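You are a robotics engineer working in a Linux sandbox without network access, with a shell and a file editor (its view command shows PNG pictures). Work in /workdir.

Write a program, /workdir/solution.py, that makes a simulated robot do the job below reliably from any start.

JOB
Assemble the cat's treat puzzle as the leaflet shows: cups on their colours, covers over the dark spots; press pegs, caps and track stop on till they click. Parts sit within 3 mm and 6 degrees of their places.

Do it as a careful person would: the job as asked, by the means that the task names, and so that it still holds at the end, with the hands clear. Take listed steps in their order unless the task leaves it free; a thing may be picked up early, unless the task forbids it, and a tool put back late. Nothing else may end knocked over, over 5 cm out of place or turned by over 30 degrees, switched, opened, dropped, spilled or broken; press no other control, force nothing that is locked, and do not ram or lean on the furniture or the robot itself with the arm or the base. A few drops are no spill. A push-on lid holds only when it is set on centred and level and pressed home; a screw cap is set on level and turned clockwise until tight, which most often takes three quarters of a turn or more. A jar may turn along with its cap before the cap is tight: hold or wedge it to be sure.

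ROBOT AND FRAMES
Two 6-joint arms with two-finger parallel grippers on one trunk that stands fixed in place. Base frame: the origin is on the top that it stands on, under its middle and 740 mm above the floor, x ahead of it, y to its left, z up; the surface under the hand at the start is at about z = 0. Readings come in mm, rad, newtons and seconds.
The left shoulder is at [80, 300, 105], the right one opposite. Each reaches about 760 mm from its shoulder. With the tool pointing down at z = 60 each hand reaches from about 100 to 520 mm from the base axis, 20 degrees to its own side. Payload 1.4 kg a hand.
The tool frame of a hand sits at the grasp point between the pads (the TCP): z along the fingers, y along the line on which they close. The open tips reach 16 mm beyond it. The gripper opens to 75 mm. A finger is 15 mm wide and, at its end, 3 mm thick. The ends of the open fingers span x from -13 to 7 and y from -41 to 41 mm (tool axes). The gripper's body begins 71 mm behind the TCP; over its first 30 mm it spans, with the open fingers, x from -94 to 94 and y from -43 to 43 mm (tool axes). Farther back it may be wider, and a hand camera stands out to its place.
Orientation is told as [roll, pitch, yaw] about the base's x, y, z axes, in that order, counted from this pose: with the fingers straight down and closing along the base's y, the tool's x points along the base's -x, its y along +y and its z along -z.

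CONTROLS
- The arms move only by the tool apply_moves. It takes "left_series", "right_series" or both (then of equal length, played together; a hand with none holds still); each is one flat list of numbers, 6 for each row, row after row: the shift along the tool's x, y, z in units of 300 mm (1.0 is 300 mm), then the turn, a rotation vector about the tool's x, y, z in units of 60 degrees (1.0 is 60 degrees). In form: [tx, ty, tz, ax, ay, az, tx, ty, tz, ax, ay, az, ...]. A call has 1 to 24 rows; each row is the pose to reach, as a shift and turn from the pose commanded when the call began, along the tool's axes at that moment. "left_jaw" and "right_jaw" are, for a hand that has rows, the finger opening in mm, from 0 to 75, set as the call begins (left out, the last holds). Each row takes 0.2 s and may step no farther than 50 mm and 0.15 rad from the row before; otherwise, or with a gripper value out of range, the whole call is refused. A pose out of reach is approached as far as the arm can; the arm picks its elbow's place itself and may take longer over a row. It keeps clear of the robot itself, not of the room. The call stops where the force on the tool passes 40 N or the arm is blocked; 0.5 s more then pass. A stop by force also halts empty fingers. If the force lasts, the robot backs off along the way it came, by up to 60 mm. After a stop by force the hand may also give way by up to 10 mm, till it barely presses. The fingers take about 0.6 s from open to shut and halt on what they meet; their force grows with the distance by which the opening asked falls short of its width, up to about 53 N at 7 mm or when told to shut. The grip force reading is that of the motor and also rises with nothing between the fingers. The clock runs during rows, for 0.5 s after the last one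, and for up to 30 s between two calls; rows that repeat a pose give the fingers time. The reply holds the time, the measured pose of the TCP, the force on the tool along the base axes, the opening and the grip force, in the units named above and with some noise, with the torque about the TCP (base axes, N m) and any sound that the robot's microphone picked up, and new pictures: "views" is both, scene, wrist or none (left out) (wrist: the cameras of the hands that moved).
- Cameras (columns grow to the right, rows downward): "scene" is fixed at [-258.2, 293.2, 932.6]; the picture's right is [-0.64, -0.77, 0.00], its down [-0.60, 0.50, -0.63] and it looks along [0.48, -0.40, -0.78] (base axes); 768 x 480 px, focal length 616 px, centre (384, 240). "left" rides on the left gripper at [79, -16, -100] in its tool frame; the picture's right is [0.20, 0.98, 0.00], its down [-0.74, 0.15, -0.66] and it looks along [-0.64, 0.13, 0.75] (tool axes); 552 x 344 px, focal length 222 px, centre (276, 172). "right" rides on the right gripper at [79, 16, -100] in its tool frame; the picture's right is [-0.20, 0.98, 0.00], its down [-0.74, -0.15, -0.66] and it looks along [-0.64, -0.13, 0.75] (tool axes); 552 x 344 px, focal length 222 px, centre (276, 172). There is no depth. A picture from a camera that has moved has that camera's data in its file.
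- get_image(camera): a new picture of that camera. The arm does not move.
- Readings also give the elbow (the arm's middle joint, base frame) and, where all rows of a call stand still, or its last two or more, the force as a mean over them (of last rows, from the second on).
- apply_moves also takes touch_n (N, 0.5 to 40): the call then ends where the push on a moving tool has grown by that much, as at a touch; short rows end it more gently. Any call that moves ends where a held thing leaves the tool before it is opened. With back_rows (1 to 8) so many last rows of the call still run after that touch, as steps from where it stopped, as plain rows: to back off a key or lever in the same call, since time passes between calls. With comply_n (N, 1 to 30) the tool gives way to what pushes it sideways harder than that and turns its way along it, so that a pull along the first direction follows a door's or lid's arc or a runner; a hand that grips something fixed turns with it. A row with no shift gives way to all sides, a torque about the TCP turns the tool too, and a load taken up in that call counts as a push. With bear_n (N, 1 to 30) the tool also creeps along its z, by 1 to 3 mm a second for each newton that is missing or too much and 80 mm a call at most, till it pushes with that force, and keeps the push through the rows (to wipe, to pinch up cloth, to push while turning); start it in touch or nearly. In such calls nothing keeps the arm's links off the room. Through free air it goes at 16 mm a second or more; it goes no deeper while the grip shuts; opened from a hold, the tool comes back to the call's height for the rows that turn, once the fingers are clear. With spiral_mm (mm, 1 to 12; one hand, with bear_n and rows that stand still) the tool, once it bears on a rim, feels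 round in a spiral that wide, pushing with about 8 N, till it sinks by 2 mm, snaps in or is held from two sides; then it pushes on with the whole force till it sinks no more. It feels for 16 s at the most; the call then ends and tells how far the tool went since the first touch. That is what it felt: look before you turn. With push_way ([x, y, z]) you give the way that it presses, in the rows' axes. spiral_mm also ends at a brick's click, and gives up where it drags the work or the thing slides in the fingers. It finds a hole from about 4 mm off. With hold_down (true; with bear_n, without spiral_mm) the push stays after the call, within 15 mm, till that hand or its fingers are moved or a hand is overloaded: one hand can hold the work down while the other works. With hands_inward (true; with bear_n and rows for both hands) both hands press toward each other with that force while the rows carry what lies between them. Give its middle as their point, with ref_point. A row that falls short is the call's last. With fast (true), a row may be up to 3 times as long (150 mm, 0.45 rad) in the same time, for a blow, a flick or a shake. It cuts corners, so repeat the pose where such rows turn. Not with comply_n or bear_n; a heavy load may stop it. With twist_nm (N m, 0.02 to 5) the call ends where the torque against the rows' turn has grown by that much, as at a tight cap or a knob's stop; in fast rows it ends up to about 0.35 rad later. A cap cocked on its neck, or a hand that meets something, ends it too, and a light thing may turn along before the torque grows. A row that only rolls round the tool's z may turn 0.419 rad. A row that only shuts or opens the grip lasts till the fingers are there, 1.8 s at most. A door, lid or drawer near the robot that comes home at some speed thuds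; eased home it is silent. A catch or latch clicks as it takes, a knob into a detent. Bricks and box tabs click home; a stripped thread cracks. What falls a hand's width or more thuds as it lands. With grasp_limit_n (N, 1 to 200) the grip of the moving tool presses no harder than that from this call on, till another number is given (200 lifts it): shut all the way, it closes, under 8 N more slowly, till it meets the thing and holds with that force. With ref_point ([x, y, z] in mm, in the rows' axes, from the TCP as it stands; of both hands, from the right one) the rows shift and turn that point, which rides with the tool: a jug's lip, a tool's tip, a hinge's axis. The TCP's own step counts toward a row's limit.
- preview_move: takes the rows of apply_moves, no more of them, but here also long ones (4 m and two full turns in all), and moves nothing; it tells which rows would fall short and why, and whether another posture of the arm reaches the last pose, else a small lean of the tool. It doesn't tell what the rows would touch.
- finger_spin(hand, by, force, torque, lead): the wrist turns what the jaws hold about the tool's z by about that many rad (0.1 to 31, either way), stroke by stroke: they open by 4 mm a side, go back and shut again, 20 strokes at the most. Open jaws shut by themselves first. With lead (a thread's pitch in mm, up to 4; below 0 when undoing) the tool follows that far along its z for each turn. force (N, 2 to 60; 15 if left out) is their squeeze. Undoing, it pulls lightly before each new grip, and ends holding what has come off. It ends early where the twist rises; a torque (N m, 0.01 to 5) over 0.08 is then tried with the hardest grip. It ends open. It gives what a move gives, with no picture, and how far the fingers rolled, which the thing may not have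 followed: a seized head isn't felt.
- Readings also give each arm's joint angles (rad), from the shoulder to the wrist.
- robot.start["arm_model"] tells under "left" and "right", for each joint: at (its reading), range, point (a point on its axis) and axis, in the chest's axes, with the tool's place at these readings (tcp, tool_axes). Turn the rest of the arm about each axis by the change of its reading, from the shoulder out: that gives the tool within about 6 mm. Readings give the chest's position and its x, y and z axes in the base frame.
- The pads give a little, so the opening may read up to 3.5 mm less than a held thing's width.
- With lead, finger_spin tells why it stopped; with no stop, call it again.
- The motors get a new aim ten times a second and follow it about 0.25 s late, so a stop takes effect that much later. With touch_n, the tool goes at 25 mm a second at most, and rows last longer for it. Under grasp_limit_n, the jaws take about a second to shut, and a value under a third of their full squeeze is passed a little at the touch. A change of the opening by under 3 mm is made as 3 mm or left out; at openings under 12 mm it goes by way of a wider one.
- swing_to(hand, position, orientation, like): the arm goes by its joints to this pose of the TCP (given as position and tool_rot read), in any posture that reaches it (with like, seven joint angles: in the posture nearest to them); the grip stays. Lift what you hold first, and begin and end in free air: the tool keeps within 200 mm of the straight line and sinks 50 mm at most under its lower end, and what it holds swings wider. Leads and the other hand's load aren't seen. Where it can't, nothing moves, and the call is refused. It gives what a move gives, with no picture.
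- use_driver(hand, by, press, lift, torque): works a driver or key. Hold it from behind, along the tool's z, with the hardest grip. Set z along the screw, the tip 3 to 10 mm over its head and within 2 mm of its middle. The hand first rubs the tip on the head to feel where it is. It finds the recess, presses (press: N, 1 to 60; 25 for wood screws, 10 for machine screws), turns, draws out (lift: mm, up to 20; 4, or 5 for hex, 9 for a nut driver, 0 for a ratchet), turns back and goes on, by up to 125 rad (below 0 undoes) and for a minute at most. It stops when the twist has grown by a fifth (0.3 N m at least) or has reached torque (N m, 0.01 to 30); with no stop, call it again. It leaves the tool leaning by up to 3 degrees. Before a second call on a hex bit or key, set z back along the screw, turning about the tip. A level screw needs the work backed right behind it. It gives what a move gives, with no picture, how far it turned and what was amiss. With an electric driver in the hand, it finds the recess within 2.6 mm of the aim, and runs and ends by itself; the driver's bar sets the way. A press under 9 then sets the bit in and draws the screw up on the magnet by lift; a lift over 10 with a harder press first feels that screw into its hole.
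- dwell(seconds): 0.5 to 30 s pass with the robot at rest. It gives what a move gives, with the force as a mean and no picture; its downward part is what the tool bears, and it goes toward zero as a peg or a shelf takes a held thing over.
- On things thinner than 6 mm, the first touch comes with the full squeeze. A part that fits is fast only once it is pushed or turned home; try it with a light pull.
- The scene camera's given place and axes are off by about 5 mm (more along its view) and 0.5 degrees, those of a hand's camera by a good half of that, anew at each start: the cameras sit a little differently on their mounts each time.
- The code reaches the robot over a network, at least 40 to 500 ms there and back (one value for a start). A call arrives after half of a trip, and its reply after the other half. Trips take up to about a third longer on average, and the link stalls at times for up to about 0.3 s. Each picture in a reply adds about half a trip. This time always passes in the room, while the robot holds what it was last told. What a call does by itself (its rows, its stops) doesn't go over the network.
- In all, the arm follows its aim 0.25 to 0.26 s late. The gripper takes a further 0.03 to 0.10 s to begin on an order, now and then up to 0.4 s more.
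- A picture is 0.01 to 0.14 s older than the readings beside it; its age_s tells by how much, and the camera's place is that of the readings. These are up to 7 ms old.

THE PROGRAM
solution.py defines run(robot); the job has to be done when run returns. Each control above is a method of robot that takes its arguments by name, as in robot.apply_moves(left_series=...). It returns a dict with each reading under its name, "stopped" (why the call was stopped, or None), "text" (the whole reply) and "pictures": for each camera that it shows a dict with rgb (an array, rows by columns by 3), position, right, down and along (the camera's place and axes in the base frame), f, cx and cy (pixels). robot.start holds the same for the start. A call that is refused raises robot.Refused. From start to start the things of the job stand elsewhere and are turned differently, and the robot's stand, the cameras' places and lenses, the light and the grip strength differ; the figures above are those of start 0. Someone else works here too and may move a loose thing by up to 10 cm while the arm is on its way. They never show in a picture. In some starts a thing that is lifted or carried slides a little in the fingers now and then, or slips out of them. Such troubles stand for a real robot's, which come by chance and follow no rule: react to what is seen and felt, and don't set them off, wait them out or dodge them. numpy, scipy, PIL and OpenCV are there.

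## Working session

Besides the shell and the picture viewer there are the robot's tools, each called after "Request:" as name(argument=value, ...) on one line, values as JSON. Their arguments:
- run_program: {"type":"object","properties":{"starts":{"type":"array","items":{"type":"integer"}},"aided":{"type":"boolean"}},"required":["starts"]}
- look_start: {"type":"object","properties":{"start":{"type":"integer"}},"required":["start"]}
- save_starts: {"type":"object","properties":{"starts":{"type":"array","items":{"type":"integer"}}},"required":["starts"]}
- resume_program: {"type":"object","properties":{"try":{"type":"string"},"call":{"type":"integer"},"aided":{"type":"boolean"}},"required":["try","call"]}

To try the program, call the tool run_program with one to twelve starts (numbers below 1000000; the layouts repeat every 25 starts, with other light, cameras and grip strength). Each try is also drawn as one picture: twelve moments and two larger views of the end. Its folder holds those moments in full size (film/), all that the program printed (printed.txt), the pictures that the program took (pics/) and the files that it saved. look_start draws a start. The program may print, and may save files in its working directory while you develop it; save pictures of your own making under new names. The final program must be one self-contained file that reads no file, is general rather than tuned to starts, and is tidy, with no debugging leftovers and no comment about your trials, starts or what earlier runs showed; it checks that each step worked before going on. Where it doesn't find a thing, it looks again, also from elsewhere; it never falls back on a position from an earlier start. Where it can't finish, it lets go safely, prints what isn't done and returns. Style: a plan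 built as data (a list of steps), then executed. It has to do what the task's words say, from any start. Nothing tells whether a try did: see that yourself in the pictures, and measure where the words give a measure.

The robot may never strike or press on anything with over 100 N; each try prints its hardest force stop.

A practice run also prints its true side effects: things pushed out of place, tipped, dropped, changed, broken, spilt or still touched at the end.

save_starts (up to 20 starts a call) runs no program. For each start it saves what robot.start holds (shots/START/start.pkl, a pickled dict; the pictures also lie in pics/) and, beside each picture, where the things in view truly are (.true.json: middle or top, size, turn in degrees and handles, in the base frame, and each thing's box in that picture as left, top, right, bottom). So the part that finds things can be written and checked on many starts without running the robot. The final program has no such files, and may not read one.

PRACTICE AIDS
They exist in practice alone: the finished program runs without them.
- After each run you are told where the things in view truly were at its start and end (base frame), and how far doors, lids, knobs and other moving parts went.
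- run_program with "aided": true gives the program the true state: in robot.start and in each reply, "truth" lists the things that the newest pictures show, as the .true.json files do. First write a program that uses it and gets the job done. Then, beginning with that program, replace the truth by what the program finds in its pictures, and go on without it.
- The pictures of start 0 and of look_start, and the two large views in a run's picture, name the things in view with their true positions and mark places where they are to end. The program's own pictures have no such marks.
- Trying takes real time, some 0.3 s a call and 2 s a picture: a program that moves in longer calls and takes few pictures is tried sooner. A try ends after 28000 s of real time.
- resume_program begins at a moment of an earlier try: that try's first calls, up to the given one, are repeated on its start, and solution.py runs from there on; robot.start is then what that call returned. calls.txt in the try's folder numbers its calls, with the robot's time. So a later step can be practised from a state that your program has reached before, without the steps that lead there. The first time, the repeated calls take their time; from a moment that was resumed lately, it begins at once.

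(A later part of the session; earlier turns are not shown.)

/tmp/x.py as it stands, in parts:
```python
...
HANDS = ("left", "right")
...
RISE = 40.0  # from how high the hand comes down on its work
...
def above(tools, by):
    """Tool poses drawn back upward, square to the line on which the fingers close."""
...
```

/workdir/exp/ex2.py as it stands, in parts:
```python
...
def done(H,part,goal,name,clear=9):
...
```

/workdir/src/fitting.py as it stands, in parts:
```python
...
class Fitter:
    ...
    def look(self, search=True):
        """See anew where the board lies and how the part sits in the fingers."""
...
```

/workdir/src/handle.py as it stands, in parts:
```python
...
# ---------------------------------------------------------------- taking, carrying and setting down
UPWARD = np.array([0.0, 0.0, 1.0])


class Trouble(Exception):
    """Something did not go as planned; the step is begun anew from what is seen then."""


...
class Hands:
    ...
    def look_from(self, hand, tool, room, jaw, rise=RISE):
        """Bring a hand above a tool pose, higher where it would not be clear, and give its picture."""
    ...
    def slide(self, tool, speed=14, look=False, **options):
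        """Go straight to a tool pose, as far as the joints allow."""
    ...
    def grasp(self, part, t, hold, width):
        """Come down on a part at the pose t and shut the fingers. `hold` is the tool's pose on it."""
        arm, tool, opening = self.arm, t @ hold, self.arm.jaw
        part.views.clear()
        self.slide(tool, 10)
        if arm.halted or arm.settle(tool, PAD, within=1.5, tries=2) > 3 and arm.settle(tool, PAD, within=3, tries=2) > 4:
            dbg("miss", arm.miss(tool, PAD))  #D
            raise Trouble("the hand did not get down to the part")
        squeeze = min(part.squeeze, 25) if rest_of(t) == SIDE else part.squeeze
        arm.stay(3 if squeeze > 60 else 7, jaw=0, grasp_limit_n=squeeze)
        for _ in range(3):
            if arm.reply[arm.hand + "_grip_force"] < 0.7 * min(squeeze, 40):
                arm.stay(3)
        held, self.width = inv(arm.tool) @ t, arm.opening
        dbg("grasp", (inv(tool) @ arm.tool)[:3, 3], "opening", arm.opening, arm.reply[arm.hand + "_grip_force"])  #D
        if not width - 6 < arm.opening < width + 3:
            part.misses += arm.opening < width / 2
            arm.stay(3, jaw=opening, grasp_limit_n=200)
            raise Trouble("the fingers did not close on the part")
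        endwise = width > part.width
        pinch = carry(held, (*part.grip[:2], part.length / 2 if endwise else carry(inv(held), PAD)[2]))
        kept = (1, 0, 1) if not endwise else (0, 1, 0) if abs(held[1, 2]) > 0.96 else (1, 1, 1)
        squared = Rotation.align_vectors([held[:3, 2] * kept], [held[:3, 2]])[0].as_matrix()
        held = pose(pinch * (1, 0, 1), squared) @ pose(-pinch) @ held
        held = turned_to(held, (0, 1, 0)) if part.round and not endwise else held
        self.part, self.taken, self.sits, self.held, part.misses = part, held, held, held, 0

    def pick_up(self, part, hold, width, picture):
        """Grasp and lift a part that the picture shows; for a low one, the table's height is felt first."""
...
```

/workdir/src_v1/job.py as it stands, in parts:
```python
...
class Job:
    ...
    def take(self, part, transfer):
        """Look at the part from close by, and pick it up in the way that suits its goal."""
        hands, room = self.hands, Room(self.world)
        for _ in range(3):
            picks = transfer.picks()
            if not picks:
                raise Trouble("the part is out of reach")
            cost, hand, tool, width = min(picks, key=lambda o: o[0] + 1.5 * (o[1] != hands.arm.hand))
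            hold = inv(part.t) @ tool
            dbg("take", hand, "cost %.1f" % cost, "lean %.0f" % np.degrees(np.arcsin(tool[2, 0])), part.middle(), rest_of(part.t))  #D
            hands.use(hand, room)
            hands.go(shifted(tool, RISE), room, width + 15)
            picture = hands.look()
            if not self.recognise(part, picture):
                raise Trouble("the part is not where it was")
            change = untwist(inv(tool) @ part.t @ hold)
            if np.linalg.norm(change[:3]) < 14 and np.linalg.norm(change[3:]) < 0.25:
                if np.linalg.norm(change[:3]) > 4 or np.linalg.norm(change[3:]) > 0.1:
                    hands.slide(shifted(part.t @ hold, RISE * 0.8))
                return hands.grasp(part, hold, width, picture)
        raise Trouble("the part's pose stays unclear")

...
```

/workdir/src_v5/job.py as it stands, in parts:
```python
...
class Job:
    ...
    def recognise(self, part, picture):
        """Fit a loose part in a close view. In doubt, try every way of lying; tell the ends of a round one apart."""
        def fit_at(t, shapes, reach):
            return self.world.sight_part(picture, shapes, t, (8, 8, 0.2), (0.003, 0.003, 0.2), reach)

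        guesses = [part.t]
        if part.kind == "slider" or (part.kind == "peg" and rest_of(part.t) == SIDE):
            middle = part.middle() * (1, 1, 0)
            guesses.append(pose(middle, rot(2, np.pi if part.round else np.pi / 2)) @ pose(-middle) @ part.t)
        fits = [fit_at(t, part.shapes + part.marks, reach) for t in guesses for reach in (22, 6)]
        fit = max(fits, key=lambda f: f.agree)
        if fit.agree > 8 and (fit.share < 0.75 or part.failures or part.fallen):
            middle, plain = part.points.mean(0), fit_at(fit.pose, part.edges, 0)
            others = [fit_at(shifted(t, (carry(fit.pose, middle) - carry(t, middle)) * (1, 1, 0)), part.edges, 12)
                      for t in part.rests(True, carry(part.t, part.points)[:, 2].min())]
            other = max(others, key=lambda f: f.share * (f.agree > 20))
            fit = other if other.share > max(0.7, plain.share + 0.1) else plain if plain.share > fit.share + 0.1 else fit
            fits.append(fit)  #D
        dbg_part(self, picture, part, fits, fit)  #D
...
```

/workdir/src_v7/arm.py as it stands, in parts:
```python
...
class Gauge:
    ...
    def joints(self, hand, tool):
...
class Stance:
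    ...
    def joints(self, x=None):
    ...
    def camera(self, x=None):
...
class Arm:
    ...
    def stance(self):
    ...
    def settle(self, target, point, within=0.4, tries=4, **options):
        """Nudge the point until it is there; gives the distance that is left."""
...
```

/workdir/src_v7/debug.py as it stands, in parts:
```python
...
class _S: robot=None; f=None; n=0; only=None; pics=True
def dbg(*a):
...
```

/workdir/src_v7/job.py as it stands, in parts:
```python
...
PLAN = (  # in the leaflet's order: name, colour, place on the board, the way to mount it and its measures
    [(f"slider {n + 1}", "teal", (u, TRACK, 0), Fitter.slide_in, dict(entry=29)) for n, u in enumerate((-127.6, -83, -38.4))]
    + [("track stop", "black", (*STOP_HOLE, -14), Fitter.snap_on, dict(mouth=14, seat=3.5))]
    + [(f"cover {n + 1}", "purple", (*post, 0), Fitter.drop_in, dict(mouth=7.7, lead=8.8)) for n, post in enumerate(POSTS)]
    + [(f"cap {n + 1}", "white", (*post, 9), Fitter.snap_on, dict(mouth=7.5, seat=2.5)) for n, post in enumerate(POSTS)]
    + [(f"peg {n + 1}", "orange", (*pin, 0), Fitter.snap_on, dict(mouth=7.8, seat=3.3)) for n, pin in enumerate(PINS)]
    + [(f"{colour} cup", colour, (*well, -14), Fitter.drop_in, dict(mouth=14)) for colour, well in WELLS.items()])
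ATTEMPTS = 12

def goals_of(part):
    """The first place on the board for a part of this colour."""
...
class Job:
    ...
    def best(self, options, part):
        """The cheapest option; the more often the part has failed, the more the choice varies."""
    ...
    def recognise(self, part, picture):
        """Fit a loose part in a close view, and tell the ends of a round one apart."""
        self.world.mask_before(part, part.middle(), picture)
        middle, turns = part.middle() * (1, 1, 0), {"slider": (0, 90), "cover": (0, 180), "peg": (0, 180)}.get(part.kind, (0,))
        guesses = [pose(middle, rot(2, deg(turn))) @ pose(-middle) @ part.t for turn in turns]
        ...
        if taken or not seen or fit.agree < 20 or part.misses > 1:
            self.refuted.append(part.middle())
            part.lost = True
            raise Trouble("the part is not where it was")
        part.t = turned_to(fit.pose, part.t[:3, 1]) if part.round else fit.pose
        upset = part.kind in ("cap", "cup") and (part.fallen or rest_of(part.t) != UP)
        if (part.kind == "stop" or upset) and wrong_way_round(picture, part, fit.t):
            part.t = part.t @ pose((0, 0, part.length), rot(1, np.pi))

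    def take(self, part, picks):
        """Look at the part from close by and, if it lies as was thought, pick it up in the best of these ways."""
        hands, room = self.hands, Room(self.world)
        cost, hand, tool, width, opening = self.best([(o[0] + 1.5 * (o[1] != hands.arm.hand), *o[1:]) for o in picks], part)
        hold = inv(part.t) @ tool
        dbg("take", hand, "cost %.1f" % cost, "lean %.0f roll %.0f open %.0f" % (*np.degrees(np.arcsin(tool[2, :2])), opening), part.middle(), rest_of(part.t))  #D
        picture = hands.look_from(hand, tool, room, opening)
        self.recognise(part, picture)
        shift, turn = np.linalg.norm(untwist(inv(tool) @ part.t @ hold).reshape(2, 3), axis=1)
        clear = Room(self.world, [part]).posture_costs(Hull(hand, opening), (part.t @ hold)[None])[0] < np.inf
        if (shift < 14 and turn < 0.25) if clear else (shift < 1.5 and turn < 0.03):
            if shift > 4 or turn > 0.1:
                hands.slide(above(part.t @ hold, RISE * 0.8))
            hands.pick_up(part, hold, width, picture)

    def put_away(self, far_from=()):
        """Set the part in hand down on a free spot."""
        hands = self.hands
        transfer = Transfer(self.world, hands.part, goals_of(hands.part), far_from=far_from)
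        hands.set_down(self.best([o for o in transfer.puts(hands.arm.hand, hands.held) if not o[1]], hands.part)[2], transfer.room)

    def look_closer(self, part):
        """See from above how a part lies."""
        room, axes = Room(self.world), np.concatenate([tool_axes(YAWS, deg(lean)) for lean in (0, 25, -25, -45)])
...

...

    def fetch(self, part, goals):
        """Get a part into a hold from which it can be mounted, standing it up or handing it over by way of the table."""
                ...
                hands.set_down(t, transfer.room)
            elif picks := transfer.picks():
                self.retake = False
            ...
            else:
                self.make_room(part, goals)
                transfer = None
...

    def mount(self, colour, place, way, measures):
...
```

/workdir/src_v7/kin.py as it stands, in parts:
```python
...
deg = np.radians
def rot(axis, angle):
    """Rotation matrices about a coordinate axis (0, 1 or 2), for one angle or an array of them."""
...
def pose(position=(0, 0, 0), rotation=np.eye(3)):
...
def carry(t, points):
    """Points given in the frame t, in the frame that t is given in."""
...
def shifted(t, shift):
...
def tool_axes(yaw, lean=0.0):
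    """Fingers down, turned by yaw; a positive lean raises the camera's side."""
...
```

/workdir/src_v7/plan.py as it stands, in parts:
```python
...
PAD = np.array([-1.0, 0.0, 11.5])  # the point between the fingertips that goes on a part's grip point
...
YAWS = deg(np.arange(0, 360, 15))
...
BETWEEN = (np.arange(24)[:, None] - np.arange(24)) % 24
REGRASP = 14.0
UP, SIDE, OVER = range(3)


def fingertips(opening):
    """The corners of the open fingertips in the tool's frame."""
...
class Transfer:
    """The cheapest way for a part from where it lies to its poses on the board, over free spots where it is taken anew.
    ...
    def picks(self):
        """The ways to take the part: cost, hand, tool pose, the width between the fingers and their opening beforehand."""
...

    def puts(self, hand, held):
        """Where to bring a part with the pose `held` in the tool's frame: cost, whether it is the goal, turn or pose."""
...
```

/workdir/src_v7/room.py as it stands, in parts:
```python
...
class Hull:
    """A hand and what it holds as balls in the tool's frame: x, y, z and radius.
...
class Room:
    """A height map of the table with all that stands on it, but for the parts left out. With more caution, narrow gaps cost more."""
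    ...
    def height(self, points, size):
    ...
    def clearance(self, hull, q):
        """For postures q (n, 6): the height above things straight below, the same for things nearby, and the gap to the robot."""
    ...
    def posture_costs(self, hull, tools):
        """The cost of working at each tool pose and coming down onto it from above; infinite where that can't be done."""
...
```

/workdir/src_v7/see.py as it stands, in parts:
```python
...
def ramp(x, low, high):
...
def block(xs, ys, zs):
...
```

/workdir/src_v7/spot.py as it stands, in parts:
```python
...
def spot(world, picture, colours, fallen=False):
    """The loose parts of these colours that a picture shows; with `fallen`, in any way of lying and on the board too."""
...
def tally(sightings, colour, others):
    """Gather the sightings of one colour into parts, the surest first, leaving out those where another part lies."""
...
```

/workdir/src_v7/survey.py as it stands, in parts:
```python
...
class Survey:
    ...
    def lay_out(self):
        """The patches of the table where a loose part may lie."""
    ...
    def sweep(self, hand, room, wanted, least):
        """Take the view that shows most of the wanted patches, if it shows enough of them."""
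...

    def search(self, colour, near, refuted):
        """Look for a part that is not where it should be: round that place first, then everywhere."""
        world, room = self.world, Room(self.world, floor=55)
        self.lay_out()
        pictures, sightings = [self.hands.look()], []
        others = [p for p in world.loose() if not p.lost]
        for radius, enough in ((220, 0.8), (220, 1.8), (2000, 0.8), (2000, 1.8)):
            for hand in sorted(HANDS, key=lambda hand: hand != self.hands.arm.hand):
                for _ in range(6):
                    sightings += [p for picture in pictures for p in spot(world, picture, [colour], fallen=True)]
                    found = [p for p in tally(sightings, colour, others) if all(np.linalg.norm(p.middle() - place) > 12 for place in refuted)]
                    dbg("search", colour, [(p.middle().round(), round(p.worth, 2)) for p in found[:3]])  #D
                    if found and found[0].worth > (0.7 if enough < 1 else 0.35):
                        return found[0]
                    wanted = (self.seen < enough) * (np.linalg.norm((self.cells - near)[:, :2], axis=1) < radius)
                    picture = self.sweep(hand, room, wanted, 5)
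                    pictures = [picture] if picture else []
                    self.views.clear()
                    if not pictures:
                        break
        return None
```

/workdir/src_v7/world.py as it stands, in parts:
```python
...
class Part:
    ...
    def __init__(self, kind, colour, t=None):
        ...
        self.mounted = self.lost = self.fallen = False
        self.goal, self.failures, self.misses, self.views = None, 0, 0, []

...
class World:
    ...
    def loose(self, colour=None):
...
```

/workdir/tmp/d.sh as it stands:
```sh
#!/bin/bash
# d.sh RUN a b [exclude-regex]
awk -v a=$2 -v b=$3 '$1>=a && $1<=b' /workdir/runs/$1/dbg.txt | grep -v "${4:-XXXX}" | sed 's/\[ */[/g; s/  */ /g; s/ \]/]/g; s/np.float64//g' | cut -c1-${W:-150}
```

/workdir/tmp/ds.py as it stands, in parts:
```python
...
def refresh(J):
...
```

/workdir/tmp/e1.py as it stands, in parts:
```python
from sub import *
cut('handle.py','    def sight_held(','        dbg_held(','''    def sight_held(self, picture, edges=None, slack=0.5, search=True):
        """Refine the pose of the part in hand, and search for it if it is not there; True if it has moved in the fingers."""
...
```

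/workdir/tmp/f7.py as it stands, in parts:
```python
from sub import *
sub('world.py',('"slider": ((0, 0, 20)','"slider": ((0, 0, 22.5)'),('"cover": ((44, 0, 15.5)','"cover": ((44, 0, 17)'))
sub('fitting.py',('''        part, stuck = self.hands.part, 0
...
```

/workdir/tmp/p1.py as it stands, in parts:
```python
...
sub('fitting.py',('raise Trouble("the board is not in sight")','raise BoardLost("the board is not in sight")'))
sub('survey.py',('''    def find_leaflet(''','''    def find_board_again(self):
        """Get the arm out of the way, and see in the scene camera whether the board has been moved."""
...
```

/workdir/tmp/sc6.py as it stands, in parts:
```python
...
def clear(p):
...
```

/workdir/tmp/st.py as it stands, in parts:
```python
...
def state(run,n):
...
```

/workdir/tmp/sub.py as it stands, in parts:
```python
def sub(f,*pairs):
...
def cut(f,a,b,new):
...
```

```bash
cd /workdir/tmp; cat > e3.py <<'E'
from sub import *
sub('plan.py',('''    def puts(self, hand, held):''','''    def rakes(self):
        """Ways to push the part toward the middle of an arm's reach with the shut fingertips: cost, hand, first and last tool pose."""
        room, points, middle = Room(self.world), carry(self.part.t, self.part.points), self.part.middle()
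        yaw, lean, roll = deg(block(np.arange(0, 360, 30), np.arange(-50, 41, 15), np.arange(-36, 37, 12))).T
        axes = tool_axes(yaw, lean) @ rot(0, roll)
        tools = pose(middle - axes @ PAD, axes)
        tips, level = carry(tools, fingertips(0)), points[:, 2].min()
        for way in rot(2, YAWS[::2])[:, :, 0]:
            if self.room.height(points + RAKE * way, 1).max() < level + 2:
                back = (points @ way).min() - 4 - (tips @ way).max(1)
                low = shifted(tools, back[:, None] * way + (level + 3 - tips[..., 2].min(1))[:, None] * UPWARD)
                last, reach = shifted(low, RAKE * way), min(np.linalg.norm((middle + RAKE * way)[:2] - base) for base in ARM_BASE.values())
                for hand in HANDS:
                    later = self.room.posture_costs(Hull(hand, 0), last) + abs(reach - 290) / 2 + 6 * (lean ** 2 + roll ** 2)
                    for rise in (0, 12):
                        first = shifted(low, rise * UPWARD)
                        costs = room.posture_costs(Hull(hand, 0), first) + later + rise / 2
                        yield from [(costs[k], hand, first[k], last[k]) for k in np.argsort(costs)[:2] if np.isfinite(costs[k])]

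    def puts(self, hand, held):'''),
('''REGRASP = 14.0
''','''REGRASP = 14.0
RAKE = 44.0  # how far the fingertips push a part that they can't take
UPWARD = np.array([0.0, 0.0, 1.0])
'''))
sub('handle.py',('''UPWARD = np.array([0.0, 0.0, 1.0])


class Trouble''','''class Trouble'''))
E
python e3.py; cat > r3.py <<'E'
from ds import *
import time
def test(run,n,near,col='orange',move=(0,0,0)):
  n=n or min(int(f[-8:-4]) for f in glob.glob(f'/workdir/runs/{run}/s/*.pkl'))
  J=state(run,n); refresh(J); W=J.world
  P=min(W.loose(col),key=lambda p:np.linalg.norm(p.middle()[:2]-near)); P.t=shifted(P.t,np.array(move,float)); print(run,P.middle(),P.t[:3,2]); P.failures=2
  T=Transfer(W,P,goals_of(P)); t0=time.time(); O=sorted(T.rakes(),key=lambda o:o[0]); print(len(O),'%.1fs'%(time.time()-t0),'picks',sorted(round(o[0]) for o in T.picks())[:2])
  for c,h,a,b in O[:3]: print('  %.1f'%c,h,a[:3,3],(b-a)[:3,3],np.degrees(np.arcsin(a[2,:2])),T.room.clearance(Hull(h,0),W.gauge.joints(h,a[None]))[2])
test('035_start120',942,(119,-365))
test('029_start39',0,(117,-222)); test('032_start57',0,(118,-403)); test('035_start120',942,(119,-365),move=(0,30,0));test('035_start120',942,(119,-365),move=(8,60,0))
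test('035_start120',0,(543,-670),'black');test('035_start120',0,(543,-670),'black',(70,-50,0))
E
python r3.py
```

```text
035_start120 [ 118.8 -365.1    8.7] [ 0.1  1.  -0.1]
4 1.2s picks [104, 105]
  111.5 right [ 112.2 -363.3   29.3] [ 44.   0. -12.] [ -5.  -35.8] [3.3]
  113.9 right [ 112.2 -361.    30.1] [ 44.   0. -12.] [-20.  -33.5] [3.]
  121.4 right [ 110.7 -389.    29.3] [ 22.   38.1 -12. ] [ -5.  -35.8] [6.9]
029_start39 [ 119.8 -226.4    8.6] [-0.5  0.8 -0.1]
38 2.2s picks [74, 75]
  91.5 right [ 124.4 -255.6   31.2] [  0.  44. -12.] [10.  23.6] [21.3]
  91.6 right [ 108.5 -233.3   31.9] [ 38.1  22.  -12. ] [10.  11.8] [7.5]
  92.2 right [ 122.1 -250.9   32.5] [  0.  44. -12.] [25.  10.9] [19.3]
032_start57 [ 118.1 -403.4    8.7] [-0.9 -0.5 -0.1]
26 2.3s picks [63, 63]
  71.5 right [ 122.5 -377.6   19.2] [ -0. -44.   0.] [10.  23.6] [20.5]
  71.6 right [ 121.1 -382.7   19.2] [ -0. -44.   0.] [10.  23.6] [21.5]
  75.4 right [ 135.9 -377.7   20. ] [-22.  -38.1   0. ] [10.  11.8] [27.6]
035_start120 [ 118.8 -335.1    8.7] [ 0.1  1.  -0.1]
0 1.3s picks []
035_start120 [ 126.8 -305.1    8.7] [ 0.1  1.  -0.1]
0 1.3s picks []
035_start120 [ 537.4 -672.6    9.9] [-0.2  1.   0. ]
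39 1.3s picks [58, 58]
  146.6 right [ 553.6 -681.7   30. ] [-38.1  22.  -12. ] [-20.   33.5] [60.]
  147.3 right [ 551.9 -685.1   30.9] [-38.1  22.  -12. ] [-35.  -19.5] [60.]
  148.1 right [ 544.1 -698.2   30. ] [-22.   38.1 -12. ] [-20.  -33.5] [60.]
035_start120 [ 607.4 -722.6    9.9] [-0.2  1.   0. ]
0 1.7s picks [64, 67]
```

```bash
cd /workdir/tmp; cat > e4.py <<'E'
from sub import *
cut('plan.py','    def rakes(self):','    def puts(self','''    def rakes(self):
        """Ways to push the part toward the middle of an arm's reach with the shut fingertips: cost, hand, first and last tool pose.

        They come down behind it or, where there is no room for that, behind the ridge of a low part."""
        points, middle = carry(self.part.t, self.part.points), self.part.middle()
        yaw, lean, roll = deg(block(np.arange(0, 360, 30), np.arange(-50, 41, 15), np.arange(-36, 37, 12))).T
        axes = tool_axes(yaw, lean) @ rot(0, roll)
        tools = pose(middle - axes @ PAD, axes)
        tips, level, top = carry(tools, fingertips(0)), points[:, 2].min(), points[:, 2].max()
        starts = [(Room(self.world), level + 3, 4)] + [(self.room, top - 2, 1)] * int(top - level < 24)
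        for way in rot(2, YAWS[::2])[:, :, 0]:
            reach = min(np.linalg.norm((middle + RAKE * way)[:2] - base) for base in ARM_BASE.values())
            for room, height, gap in starts * int(self.room.height(points + RAKE * way, 1).max() < level + 2):
                ahead = (points[points[:, 2] > height - 1] @ way).min() - gap - (tips @ way).max(1)
                first = shifted(tools, ahead[:, None] * way + (height - tips[..., 2].min(1))[:, None] * UPWARD)
                last = shifted(first, RAKE * way + (level + 3 - height) * UPWARD)
                for hand in HANDS:
                    costs = room.posture_costs(Hull(hand, 0), first) + self.room.posture_costs(Hull(hand, 0), last)
                    costs += abs(reach - 290) / 2 + 6 * (lean ** 2 + roll ** 2) + (height - level) / 2
                    yield from [(costs[k], hand, first[k], last[k]) for k in np.argsort(costs)[:2] if np.isfinite(costs[k])]

''')
E
python e4.py; python r3.py
```

```text
035_start120 [ 118.8 -365.1    8.7] [ 0.1  1.  -0.1]
8 1.8s picks [104, 105]
  111.2 right [ 116.6 -365.    32.7] [ 22.  -38.1 -14. ] [-5.  23.9] [6.9]
  112.6 right [ 119.9 -353.4   31.3] [ 22.  -38.1 -14. ] [ -5.  -35.8] [9.8]
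  114.9 right [ 117.1 -366.3   32.7] [ 38.1 -22.  -14. ] [-5.  23.9] [7.1]
029_start39 [ 119.8 -226.4    8.6] [-0.5  0.8 -0.1]
39 3.0s picks [74, 75]
  91.6 left [ 115.1 -224.1   32.6] [ 38.1  22.  -14. ] [ 25.  -32.2] [28.]
  93.4 right [ 124.4 -250.3   33.2] [  0.  44. -14.] [10.  23.6] [22.]
  93.5 left [ 115.3 -232.6   32.6] [ 22.   38.1 -14. ] [ 25.  -32.2] [21.6]
032_start57 [ 118.1 -403.4    8.7] [-0.9 -0.5 -0.1]
26 3.2s picks [63, 63]
  73.0 right [ 122.5 -377.6   19.2] [ -0. -44.   0.] [10.  23.6] [20.5]
  73.1 right [ 121.1 -382.7   19.2] [ -0. -44.   0.] [10.  23.6] [21.5]
  76.9 right [ 135.9 -377.7   20. ] [-22.  -38.1   0. ] [10.  11.8] [27.6]
035_start120 [ 118.8 -335.1    8.7] [ 0.1  1.  -0.1]
1 1.8s picks []
  162.3 right [ 113.2 -354.8   31.3] [ 22.   38.1 -14. ] [ -5.  -35.8] [3.4]
035_start120 [ 126.8 -305.1    8.7] [ 0.1  1.  -0.1]
1 1.7s picks []
  141.1 right [ 126.2 -307.5   31.3] [ 22.  -38.1 -14. ] [-5.  35.8] [5.5]
035_start120 [ 537.4 -672.6    9.9] [-0.2  1.   0. ]
39 2.0s picks [58, 58]
  147.8 right [ 553.2 -679.9   34.2] [-38.1  22.  -15.1] [10.  23.6] [60.]
  148.2 right [ 548.7 -678.9   33.1] [-38.1  22.  -15.1] [-20.   33.5] [60.]
  149.4 right [ 545.5 -688.3   34.2] [-22.   38.1 -15.1] [10.  23.6] [60.]
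035_start120 [ 607.4 -722.6    9.9] [-0.2  1.   0. ]
0 1.8s picks [64, 67]
```

```bash
cd /workdir/tmp; cat > e5.py <<'E'
from sub import *
sub('plan.py',('''int(self.room.height(points + RAKE * way, 1).max() < level + 2)''','''int(np.abs(self.room.height(points + RAKE * way, 1) - level).max() < 2)'''))
sub('world.py',('''self.goal, self.failures, self.misses, self.views = None, 0, 0, []''','''self.goal, self.views = None, []
        self.failures = self.balks = self.misses = 0  # in all; to pick it up, in a row; of the fingers to meet it, in a row'''))
sub('job.py',('ATTEMPTS = 12','ATTEMPTS = 20'),
('''        """Fit a loose part in a close view, and tell the ends of a round one apart."""''','''        """Fit a loose part in a close view, and tell the ends of a round one apart; False if it is not seen."""'''),
('''            self.refuted.append(part.middle())
            part.lost = True
            raise Trouble("the part is not where it was")
''','''            part.views.clear()
            return False
'''),
('''            part.t = part.t @ pose((0, 0, part.length), rot(1, np.pi))
''','''            part.t = part.t @ pose((0, 0, part.length), rot(1, np.pi))
        return True

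    def refute(self, part):
        """Count a part as lost, and its place as doubtful."""
        self.refuted.append(part.middle())
        part.lost = True
        return Trouble("the part is not to be had where it was thought to be")

    def look_closer(self, part):
        """See from above, and from another side than before, how a part lies; gives the picture."""
        room, axes = Room(self.world), np.concatenate([tool_axes(YAWS, deg(lean)) for lean in (0, 25, -25, -45)])
        tools = pose(part.middle() + 40 * UPWARD - axes @ PAD, axes)
        costs = np.array([room.posture_costs(Hull(hand, 45), tools) + 8 * (1 + axes[:, 2, 2]) for hand in HANDS])
        cameras = carry(tools, self.world.gauge.mount(HANDS[0])[:3, 3])
        for _ in range((1 + part.fallen) * int(np.isfinite(costs).any())):
            costs += 9 * ramp(np.linalg.norm((cameras - self.hands.arm.stance().camera()[:3, 3])[:, :2], axis=1), 130, 30)
            _, hand, tool = self.best([(costs[n, k], HANDS[n], tools[k]) for n, k in np.argwhere(np.isfinite(costs))], part)
            picture = self.hands.look_from(hand, tool, room, 45, 10)
            if self.recognise(part, picture):
                return picture
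        raise self.refute(part)
'''),
('''        self.recognise(part, picture)
        shift, turn''','''        if not self.recognise(part, picture):
            picture = self.look_closer(part)
            hands.look_from(hand, tool, Room(self.world), opening)
        shift, turn'''),
('''            hands.pick_up(part, hold, width, picture)
''','''            part.balks += 1
            hands.pick_up(part, hold, width, picture)
            part.balks = 0
'''))
cut('job.py','''    def look_closer(self, part):
        """See from above how a part lies."""''','''    def fetch(self''','''    def rake(self, part, transfer):
        """Push a part to where it is easier to take, if that can be done. It is then searched for."""
        hands, rakes, before = self.hands, list(transfer.rakes()), part.middle()
        part.balks = 0
        if rakes:
            cost, hand, first, last = self.best(rakes, part)
            dbg("rake", hand, cost, first[:3, 3], last[:3, 3])  #D
            if not self.recognise(part, hands.look_from(hand, first, Room(self.world), 1)):
                raise self.refute(part)
            first, last = shifted(first, part.middle() - before), shifted(last, part.middle() - before)
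            hands.slide(first, 8)
            hands.arm.settle(first, PAD, within=1.5, tries=2)
            part.lost = True
            hands.slide(last, 5, free=False)
            raise Trouble("the part had to be pushed to a better place")

    def make_room(self, part, transfer):
        """Unless a closer look shows a way to take this part, carry off a loose one that keeps the hand from it, or else rake it."""
        def apart(other):
            return np.linalg.norm(other.middle() - part.middle())

        if part.fallen:
            self.look_closer(part)
            if Transfer(self.world, part, transfer.goals).picks():
                return
        near = sorted((p for p in self.world.loose() if p is not part and apart(p) < 260), key=apart)
        for group in [[p] for p in near] + [near]:
            if Transfer(self.world, part, transfer.goals, without=group).picks():
                for other in group:
                    picks = Transfer(self.world, other, goals_of(other)).picks()
                    if picks:
                        self.take(other, picks)
                        return self.hands.part and self.put_away([part.middle()])
        self.rake(part, transfer)
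        raise self.refute(part)

''')
sub('job.py',('''            elif picks := transfer.picks():''','''            elif part.balks > 1:
                self.rake(part, transfer)
            elif picks := transfer.picks():'''),('''self.make_room(part, goals)''','''self.make_room(part, transfer)'''))
cut('survey.py','    def search(self',None,'''    def search(self, colour, near, refuted):
        """Look for a part that is not where it should be: round that place first, then everywhere."""
        world, room = self.world, Room(self.world, floor=55)
        self.lay_out()
        pictures, sightings = [self.hands.look()], []
        others = [p for p in world.loose() if not p.lost]

        def trust(part):
            doubts = sum(np.linalg.norm(part.middle() - place) < 14 for place in refuted)
            return min(part.worth, 2) * 0.25 ** doubts * (0.6 + 0.4 * ramp(np.linalg.norm((part.middle() - near)[:2]), 450, 250))

        for radius, enough, sure in ((220, 0.8, 0.7), (220, 1.8, 0.35), (2000, 0.8, 0.55), (2000, 1.8, 0.3)):
            for hand in sorted(HANDS, key=lambda hand: hand != self.hands.arm.hand):
                for _ in range(6):
                    sightings += [p for picture in pictures for p in spot(world, picture, [colour], fallen=True)]
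                    found = sorted(tally(sightings, colour, others), key=trust, reverse=True)
                    dbg("search", colour, [(p.middle().round(), round(p.worth, 2), round(trust(p), 2)) for p in found[:3]])  #D
                    if found and trust(found[0]) > sure:
                        return found[0]
                    wanted = (self.seen < enough) * (np.linalg.norm((self.cells - near)[:, :2], axis=1) < radius)
                    picture = self.sweep(hand, room, wanted, 5)
                    pictures = [picture] if picture else []
                    self.views.clear()
                    if not pictures:
                        break
        return found[0] if found and trust(found[0]) > 0.05 else None
''')
E
python e5.py; grep -n "def carry" -A8 ../src/kin.py; W=170 ./d.sh 035_start122 0 2000 | awk '/===== track stop/,/FAILED|===== cover 1/' | grep -v "held\|board \|sink" | head -70
```

```text
40:def carry(t, points):
41-    """Points given in the frame t, in the frame that t is given in."""
42-    return np.asarray(points, float) @ np.swapaxes(t[..., :3, :3], -1, -2) + (t[..., None, :3, 3] if t.ndim > 2 else t[:3, 3])
43-
44-
45-def twist(v):
46-    """The pose for a shift v[:3] and a rotation vector v[3:]."""
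47-    return pose(v[..., :3], Rotation.from_rotvec(v[..., 3:]).as_matrix())
48-
175 ===== track stop clock 442 cpu 100
175 take right cost 35.5 lean 0 roll 0 open 34 [453.1 -250.2 9.9] 1
178 part ['68/68', '68/68'] [0. 3.3 -0.1] axis 103 ('true', array([2. , 0.1, -0.2]), 103.0, 90)
180 table at -0.8
184 grasp [0.5 1.4 0.5] opening 19.3 21.6
189 down at -0.3
191 take right cost 20.5 lean 37 roll 0 open 34 [382.1 -289.7 10.] 1
192 part ['61/62', '61/62'] [-0.8 -1.1 -0.] axis -105 ('true', array([2.2, -1.8, 0.]), -16.0, 90)
194 table at -0.5
196 grasp [1.2 1.9 -0.6] opening 19.4 20.5
200 down at 0.6
202 take left cost 3.0 lean 0 roll 0 open 34 [182.2 -113.7 21.] 0
205 part ['43/49', '43/49'] [-2.6 -1.6 -0.2] axis 14 ('true', array([-2.4, -1.3, -0.2]), -176.0, 0)
205 end 42 ratio 1.00
209 grasp [-0.1 0.5 1.] opening 19.2 53.8
213 INJECT track stop [-78.9 61. 52.5]
213 TROUBLE the part slipped out
215 search black [(array([319., -34., 40.]), (0.0)), (array([152., 83., 10.]), (0.0)), (array([126., 131., 10.]), (0.0))]
216 search black [(array([319., -34., 40.]), (0.0)), (array([152., 83., 10.]), (0.0)), (array([126., 131., 10.]), (0.0))]
217 search black [(array([151., 74., 10.]), (0.2)), (array([319., -34., 40.]), (0.0)), (array([126., 131., 10.]), (0.0))]
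218 search black [(array([151., 74., 10.]), (0.2)), (array([313., -44., 36.]), (0.17)), (array([126., 131., 10.]), (0.0))]
219 search black [(array([151., 74., 10.]), (0.2)), (array([313., -44., 36.]), (0.17)), (array([126., 131., 10.]), (0.0))]
219 search black [(array([151., 74., 10.]), (0.2)), (array([313., -44., 36.]), (0.17)), (array([126., 131., 10.]), (0.0))]
219 search black [(array([151., 74., 10.]), (0.2)), (array([313., -44., 36.]), (0.17)), (array([126., 131., 10.]), (0.0))]
221 search black [(array([152., 74., 10.]), (0.23)), (array([313., -44., 36.]), (0.18)), (array([126., 131., 10.]), (0.0))]
222 search black [(array([152., 74., 10.]), (0.23)), (array([313., -44., 36.]), (0.18)), (array([126., 131., 10.]), (0.0))]
224 search black [(array([152., 74., 10.]), (0.23)), (array([312., -45., 36.]), (0.18)), (array([126., 131., 10.]), (0.0))]
224 search black [(array([152., 74., 10.]), (0.23)), (array([312., -45., 36.]), (0.18)), (array([126., 131., 10.]), (0.0))]
224 search black [(array([152., 74., 10.]), (0.23)), (array([312., -45., 36.]), (0.18)), (array([126., 131., 10.]), (0.0))]
226 search black [(array([152., 74., 10.]), (0.23)), (array([312., -45., 36.]), (0.18)), (array([126., 131., 10.]), (0.0))]
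228 search black [(array([152., 74., 10.]), (0.23)), (array([312., -45., 36.]), (0.18)), (array([126., 131., 10.]), (0.0))]
230 search black [(array([152., 74., 10.]), (0.23)), (array([312., -45., 36.]), (0.18)), (array([126., 131., 10.]), (0.0))]
232 search black [(array([152., 74., 10.]), (0.23)), (array([312., -45., 36.]), (0.18)), (array([126., 131., 10.]), (0.0))]
234 search black [(array([675., -218., 10.]), (0.6)), (array([152., 74., 10.]), (0.23)), (array([312., -44., 36.]), (0.18))]
236 search black [(array([675., -218., 10.]), (0.6)), (array([152., 74., 10.]), (0.23)), (array([312., -44., 36.]), (0.18))]
239 search black [(array([715., -219., 10.]), (1.0)), (array([675., -218., 10.]), (0.6)), (array([152., 74., 10.]), (0.23))]
239 TROUBLE there is no way to move the part
241 TROUBLE there is no way to move the part
243 TROUBLE there is no way to move the part
245 TROUBLE there is no way to move the part
247 TROUBLE there is no way to move the part
249 FAILED track stop
```

```bash
cd /workdir/tmp; cat > e6.py <<'E'
from sub import *
sub('job.py',('''cameras = carry(tools, self.world.gauge.mount(HANDS[0])[:3, 3])''','''cameras = (tools @ self.world.gauge.mount(HANDS[0]))[:, :3, 3]'''))
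sub('survey.py',('''        world, room = self.world, Room(self.world, floor=55)
        self.lay_out()
        pictures''','''        world, room, bare = self.world, Room(self.world, floor=55), Room(self.world)
        self.lay_out()
        pictures'''),
('''            doubts = sum(np.linalg.norm(part.middle() - place) < 14 for place in refuted)
            return min(part.worth, 2) * 0.25 ** doubts * (0.6 + 0.4 * ramp(np.linalg.norm((part.middle() - near)[:2]), 450, 250))
''','''            middle = part.middle()
            doubts = sum(np.linalg.norm(middle - place) < 14 for place in refuted) + 2 * (bare.height(middle, 0) > middle[2] + 4)
            return min(part.worth, 2) * 0.25 ** doubts * (0.6 + 0.4 * ramp(np.linalg.norm((middle - near)[:2]), 450, 250))
'''))
E
python e6.py; cd ..; python build.py /tmp/x.py; cat > solution.py <<'E'
import sys; sys.path.insert(0,'/workdir/src')
import debug, job
debug._S.resume='/workdir/runs/035_start120/s/0942.pkl'; debug._S.only=[14]
orig=job.dbg_resume
def res(J,P):
    J,left=orig(J,P)
    for p in J.world.parts: p.balks=0
    return J,left
job.dbg_resume=res
run=job.run
E
python -c "
import sys; sys.path.insert(0,'src'); from job import PLAN; print([ (k,s[0]) for k,s in enumerate(PLAN)][12:16])"; head -3 runs/035_start120/calls.txt | cut -c1-200; sed -n '941,944p' runs/035_start120/calls.txt | cut -c1-100
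```

```text
unused: ['run'] lines 2441 longest 173
[(12, 'peg 5'), (13, 'peg 6'), (14, 'peg 7'), (15, 'red cup')]
1 2.1 s swing_to
2 6.2 s apply_moves
3 7.5 s swing_to
941 2764.0 s apply_moves
942 2766.0 s apply_moves
943 2774.2 s apply_moves
944 2776.6 s apply_moves
```

Request:
resume_program(try="035_start120", call=942, aided=true)

```text
start 120: the program ran to its end; ended at 2927 s after 63 calls; force stops 0; side effects: none; picture: runs/036_start120/film.png
truly, at the start (base frame, mm): puzzle board middle [322.0, -295.0, 23.0], turned -93.0 degrees; red treat cup middle [442.0, 1.0, 22.0], turned 30.0 degrees; yellow treat cup middle [121.0, -174.0, 22.0], turned -178.0 degrees; green treat cup middle [98.0, -80.0, 22.0], turned -167.0 degrees; teal slider middle [107.0, -638.0, 16.0], turned -144.0 degrees; teal slider middle [451.0, -557.0, 16.0], turned -173.0 degrees; teal slider middle [352.0, -712.0, 16.0], turned -95.0 degrees; swivel cover middle [380.0, 131.0, 13.0], turned 69.0 degrees; swivel cover middle [122.0, 5.0, 13.0], turned -22.0 degrees; track stop middle [543.0, -671.0, 10.0], turned -77.0 degrees; pivot cap middle [246.0, 168.0, 9.0], turned -117.0 degrees; pivot cap middle [418.0, -79.0, 9.0], turned -161.0 degrees; orange peg middle [100.0, -481.0, 8.0], turned -28.0 degrees; orange peg middle [438.0, -688.0, 8.0], turned -38.0 degrees; orange peg middle [123.0, -369.0, 8.0], turned 85.0 degrees; orange peg middle [249.0, -582.0, 8.0], turned 37.0 degrees
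truly, at the end (base frame, mm): puzzle board middle [322.0, -294.0, 23.0], turned -93.0 degrees; red treat cup middle [442.0, 1.0, 22.0], turned 30.0 degrees; green treat cup middle [98.0, -80.0, 22.0], turned -167.0 degrees; blue treat cup middle [349.0, -21.0, 22.0], turned 117.0 degrees; teal slider middle [264.0, -208.0, 46.0], turned 87.0 degrees; teal slider middle [266.0, -163.0, 46.0], turned 87.0 degrees; teal slider middle [192.0, -529.0, 16.0], turned -133.0 degrees; swivel cover middle [297.0, 111.0, 11.0], turned 84.0 degrees; swivel cover middle [330.0, -167.0, 43.0], turned -93.0 degrees; track stop middle [125.0, -681.0, 21.0], turned 139.0 degrees; pivot cap middle [331.0, -144.0, 48.0], turned 43.0 degrees; orange peg middle [347.0, -418.0, 49.0], turned -47.0 degrees; orange peg middle [370.0, -383.0, 49.0], turned -75.0 degrees; orange peg middle [324.0, -453.0, 49.0], turned 42.0 degrees; orange peg middle [389.0, -420.0, 49.0], turned -164.0 degrees; orange peg middle [329.0, -381.0, 49.0], turned 100.0 degrees
peg 7: the table is not where it should be
peg 7: the table is not where it should be
peg 7: the part had to be pushed to a better place
the puzzle is assembled
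```

```bash
cd /workdir/tmp; W=190 ./d.sh 036_start120 942 1100 "board \|held\|sink\|press" | head -60; python cl.py 036_start120 952 966 peg | cut -c1-200
```

```text
942 ===== peg 7 clock 0 cpu 3
942 take right cost 102.7 lean 12 roll -21 open 30 [118.8 -365.1 8.7] 1
943 part ['53/53', '53/53', '37/52', '37/52', '53/53'] [-0.2 -0. -0.] axis 85 ('true', array([-4.5, 3.9, 0.7]), 85.0, 94)
944 !! right hand out of reach, approached as far as the arm can: row 3 (row 3: the arm would meet the robot's body; short by 12.0 mm and 0.0 rad) / right joints allow a turn about the tool'
945 !! right hand out of reach, approached as far as the arm can: row 1 (row 1: the arm would meet the robot's body; short by 12.0 mm and 0.017 rad) / right joints allow a turn about the too
945 table at 19.3
945 TROUBLE the table is not where it should be
947 take right cost 117.8 lean 4 roll -21 open 30 [118.5 -365.1 8.7] 1
949 part ['51/53', '50/53', '38/52', '38/52', '51/53'] [-0.1 -0.1 -0.] axis 84 ('true', array([-4.4, 3.8, 0.7]), 85.0, 94)
950 !! right hand out of reach, approached as far as the arm can: row 3 (row 3: the arm would meet the robot's body; short by 4.0 mm and 0.0 rad) / right joints allow a turn about the tool's
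951 !! right hand out of reach, approached as far as the arm can: row 1 (row 1: the arm would meet the robot's body; short by 10.0 mm and 0.017 rad) / right joints allow a turn about the too
951 table at 12.5
951 TROUBLE the table is not where it should be
953 rake right 128.9 [118. -356.8 32.1] [156.1 -378.8 18.1]
955 part ['57/57', '57/57', '29/55', '28/55', '57/57'] [-0.9 -1. -0.] axis 83 ('true', array([-5.1, 2.8, 0.6]), 85.0, 94)
959 TROUBLE the part had to be pushed to a better place
961 search orange [(array([146., -369., 9.]), (1.0), (1.0))]
961 take right cost 57.2 lean 15 roll 0 open 31 [145.5 -368.9 8.6] 1
962 part ['52/52', '51/52', '35/51', '33/51', '52/52'] [0.3 1.4 0.] axis 95 ('true', array([-4. , 4.5, 0.7]), -2.0, 94)
964 table at -0.1
966 grasp [0.7 -0.2 -0.5] opening 16.4 22.5
970 down at -0.5
972 take right cost 23.2 lean 30 roll 0 open 31 [380.5 -590.9 8.7] 1
974 part ['52/53', '50/53', '31/53', '31/53', '52/53'] [-0.5 1. -0.1] axis -133 ('true', array([-6.6, 1.7, 0.6]), 128.0, 94)
976 table at -0.0
978 grasp [0.2 1.4 0.8] opening 16.1 24.3
983 down at 0.3
985 take right cost 2.0 lean 0 roll 0 open 31 [380. -591.6 18.5] 0
987 part ['45/45', '45/45', '45/45', '45/45', '45/45'] [-1.6 -0.7 -0.1] axis 12 ('true', array([-6.6, 0.7, -0.6]), -14.0, 0)
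991 grasp [-0.9 0.3 -1.] opening 16.4 50.4
996 aimed [-0.2 -0.2] [0.5 0.5 10.4] tilt 0.3 bias [0. 0. 0.]
999 in [-0.5 0.1 3.4] true [0.3 -0.7 3.5] t2
1001 !! right joints allow a turn about the tool's z of: [1.047, -3.142] / heard: snap
1004 DONE 41/43 c0.96 [0.5 0.8 0.] true [0.3 -0.7 0.5] t2
1004 ===== peg 7 clock 2922 cpu 26
1005 END clock 2927 cpu 27
952 r 2 [ 126.6 -376.9   33.6] [-21.1   1.4 -82.1] F [0.9 0.2 1.8] q [-0.72, -0.21, 2.44, 1.17, -0.26, 0.74] 30.4 ([123.0, -369.0, 8.0], 94) [322.0, -294.0]
953 r 5 [ 126.9 -375.3   76.8] [-21.3   1.7 -81.9] F [ 0.5 -0.3 -1.2] q  30.4 ([123.0, -369.0, 8.0], 94) [322.0, -294.0]
954 r 0 [ 126.8 -375.6   76.7] [-21.3   1.7 -82. ] F [-0.5 -0.3  0.9] q  30.4 ([123.0, -369.0, 8.0], 94) [322.0, -294.0]
955 r 9 [ 140.8 -371.3   63.4] [-35.4 -21.6 -88.2] F [ 0.4 -0.4  0.7] q  0.0 ([123.0, -369.0, 8.0], 94) [322.0, -294.0]
956 r 6 [ 118.3 -368.    32.6] [-34.8 -21.5 -88.8] F [1.9 1.1 0.6] q  0.0 ([123.0, -369.0, 8.0], 94) [322.0, -294.0]
957 r 2 [ 118.1 -368.8   29.8] [-36.4 -20.9 -88.4] F [-0.2  1.7 -0.1] q  0.0 ([123.0, -369.0, 8.0], 94) [322.0, -294.0]
958 r 2 [ 117.5 -367.5   32.2] [-34.  -21.8 -88.6] F [ 1.3 -0.5 -0.5] q  0.0 ([123.0, -369.0, 8.0], 94) [322.0, -294.0]
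959 r 10 [ 143.1 -383.5   23.7] [-38.1 -19.6 -87.2] F [-3.1  2.   2.1] q  0.0 ([148.0, -372.0, 8.0], 93) [322.0, -294.0]
960 r 2 [ 133.8 -381.    31.8] [-41.2 -18.5 -85.6] F [ 1.  -0.3  2.5] q  24.8 ([149.0, -372.0, 8.0], 94) [322.0, -294.0]
961 r 5 [ 136.2 -380.3   69.9] [-40.9 -18.9 -85.5] F [ 0.4 -1.2 -0.8] q  25.1 ([150.0, -372.0, 8.0], 94) [322.0, -294.0]
962 r 13 [ 139.  -380.9   58.2] [ -1.3  12.3 -83.1] F [ 0.3 -0.3  1.2] q  31.0 ([150.0, -372.0, 8.0], 94) [322.0, -294.0]
963 r 4 [ 138.8 -381.2   20.5] [ -1.1  12.  -83.8] F [ 0.2 -0.1  1.5] q  31.0 ([150.0, -372.0, 8.0], 94) [322.0, -294.0]
964 r 4 [ 140.3 -380.1   16.1] [ -1.   12.6 -83.3] F [-2.5 -1.6  8. ] q  30.7 ([150.0, -372.0, 8.0], 94) [322.0, -294.0]
965 r 1 [ 140.6 -380.    20.1] [ -0.8  12.1 -83.2] F [-1.1 -0.2 -0.8] q  31.0 ([150.0, -372.0, 8.0], 94) [322.0, -294.0]
966 r 7 [ 140.5 -380.2   20.1] [ -0.8  12.  -83.3] F [-0.6 -0.1 -1. ] q  16.4 ([149.0, -372.0, 8.0], 94) [322.0, -294.0]
```

```bash
cd /workdir/tmp; cat > e7.py <<'E'
from sub import *
sub('job.py',('''            hands.slide(last, 5, free=False)
''','''            hands.slide(last, 5, free=False)
            hands.slide(above(hands.arm.tool, RISE / 2))
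'''))
E
python e7.py; cd ..; python build.py /tmp/x.py; cp dev_stub.py solution.py; df -h /workdir | tail -1; du -sh runs
```

```text
unused: ['run'] lines 2442 longest 173
/dev/vda        252G   21G   61G  26% /
20G	runs
```

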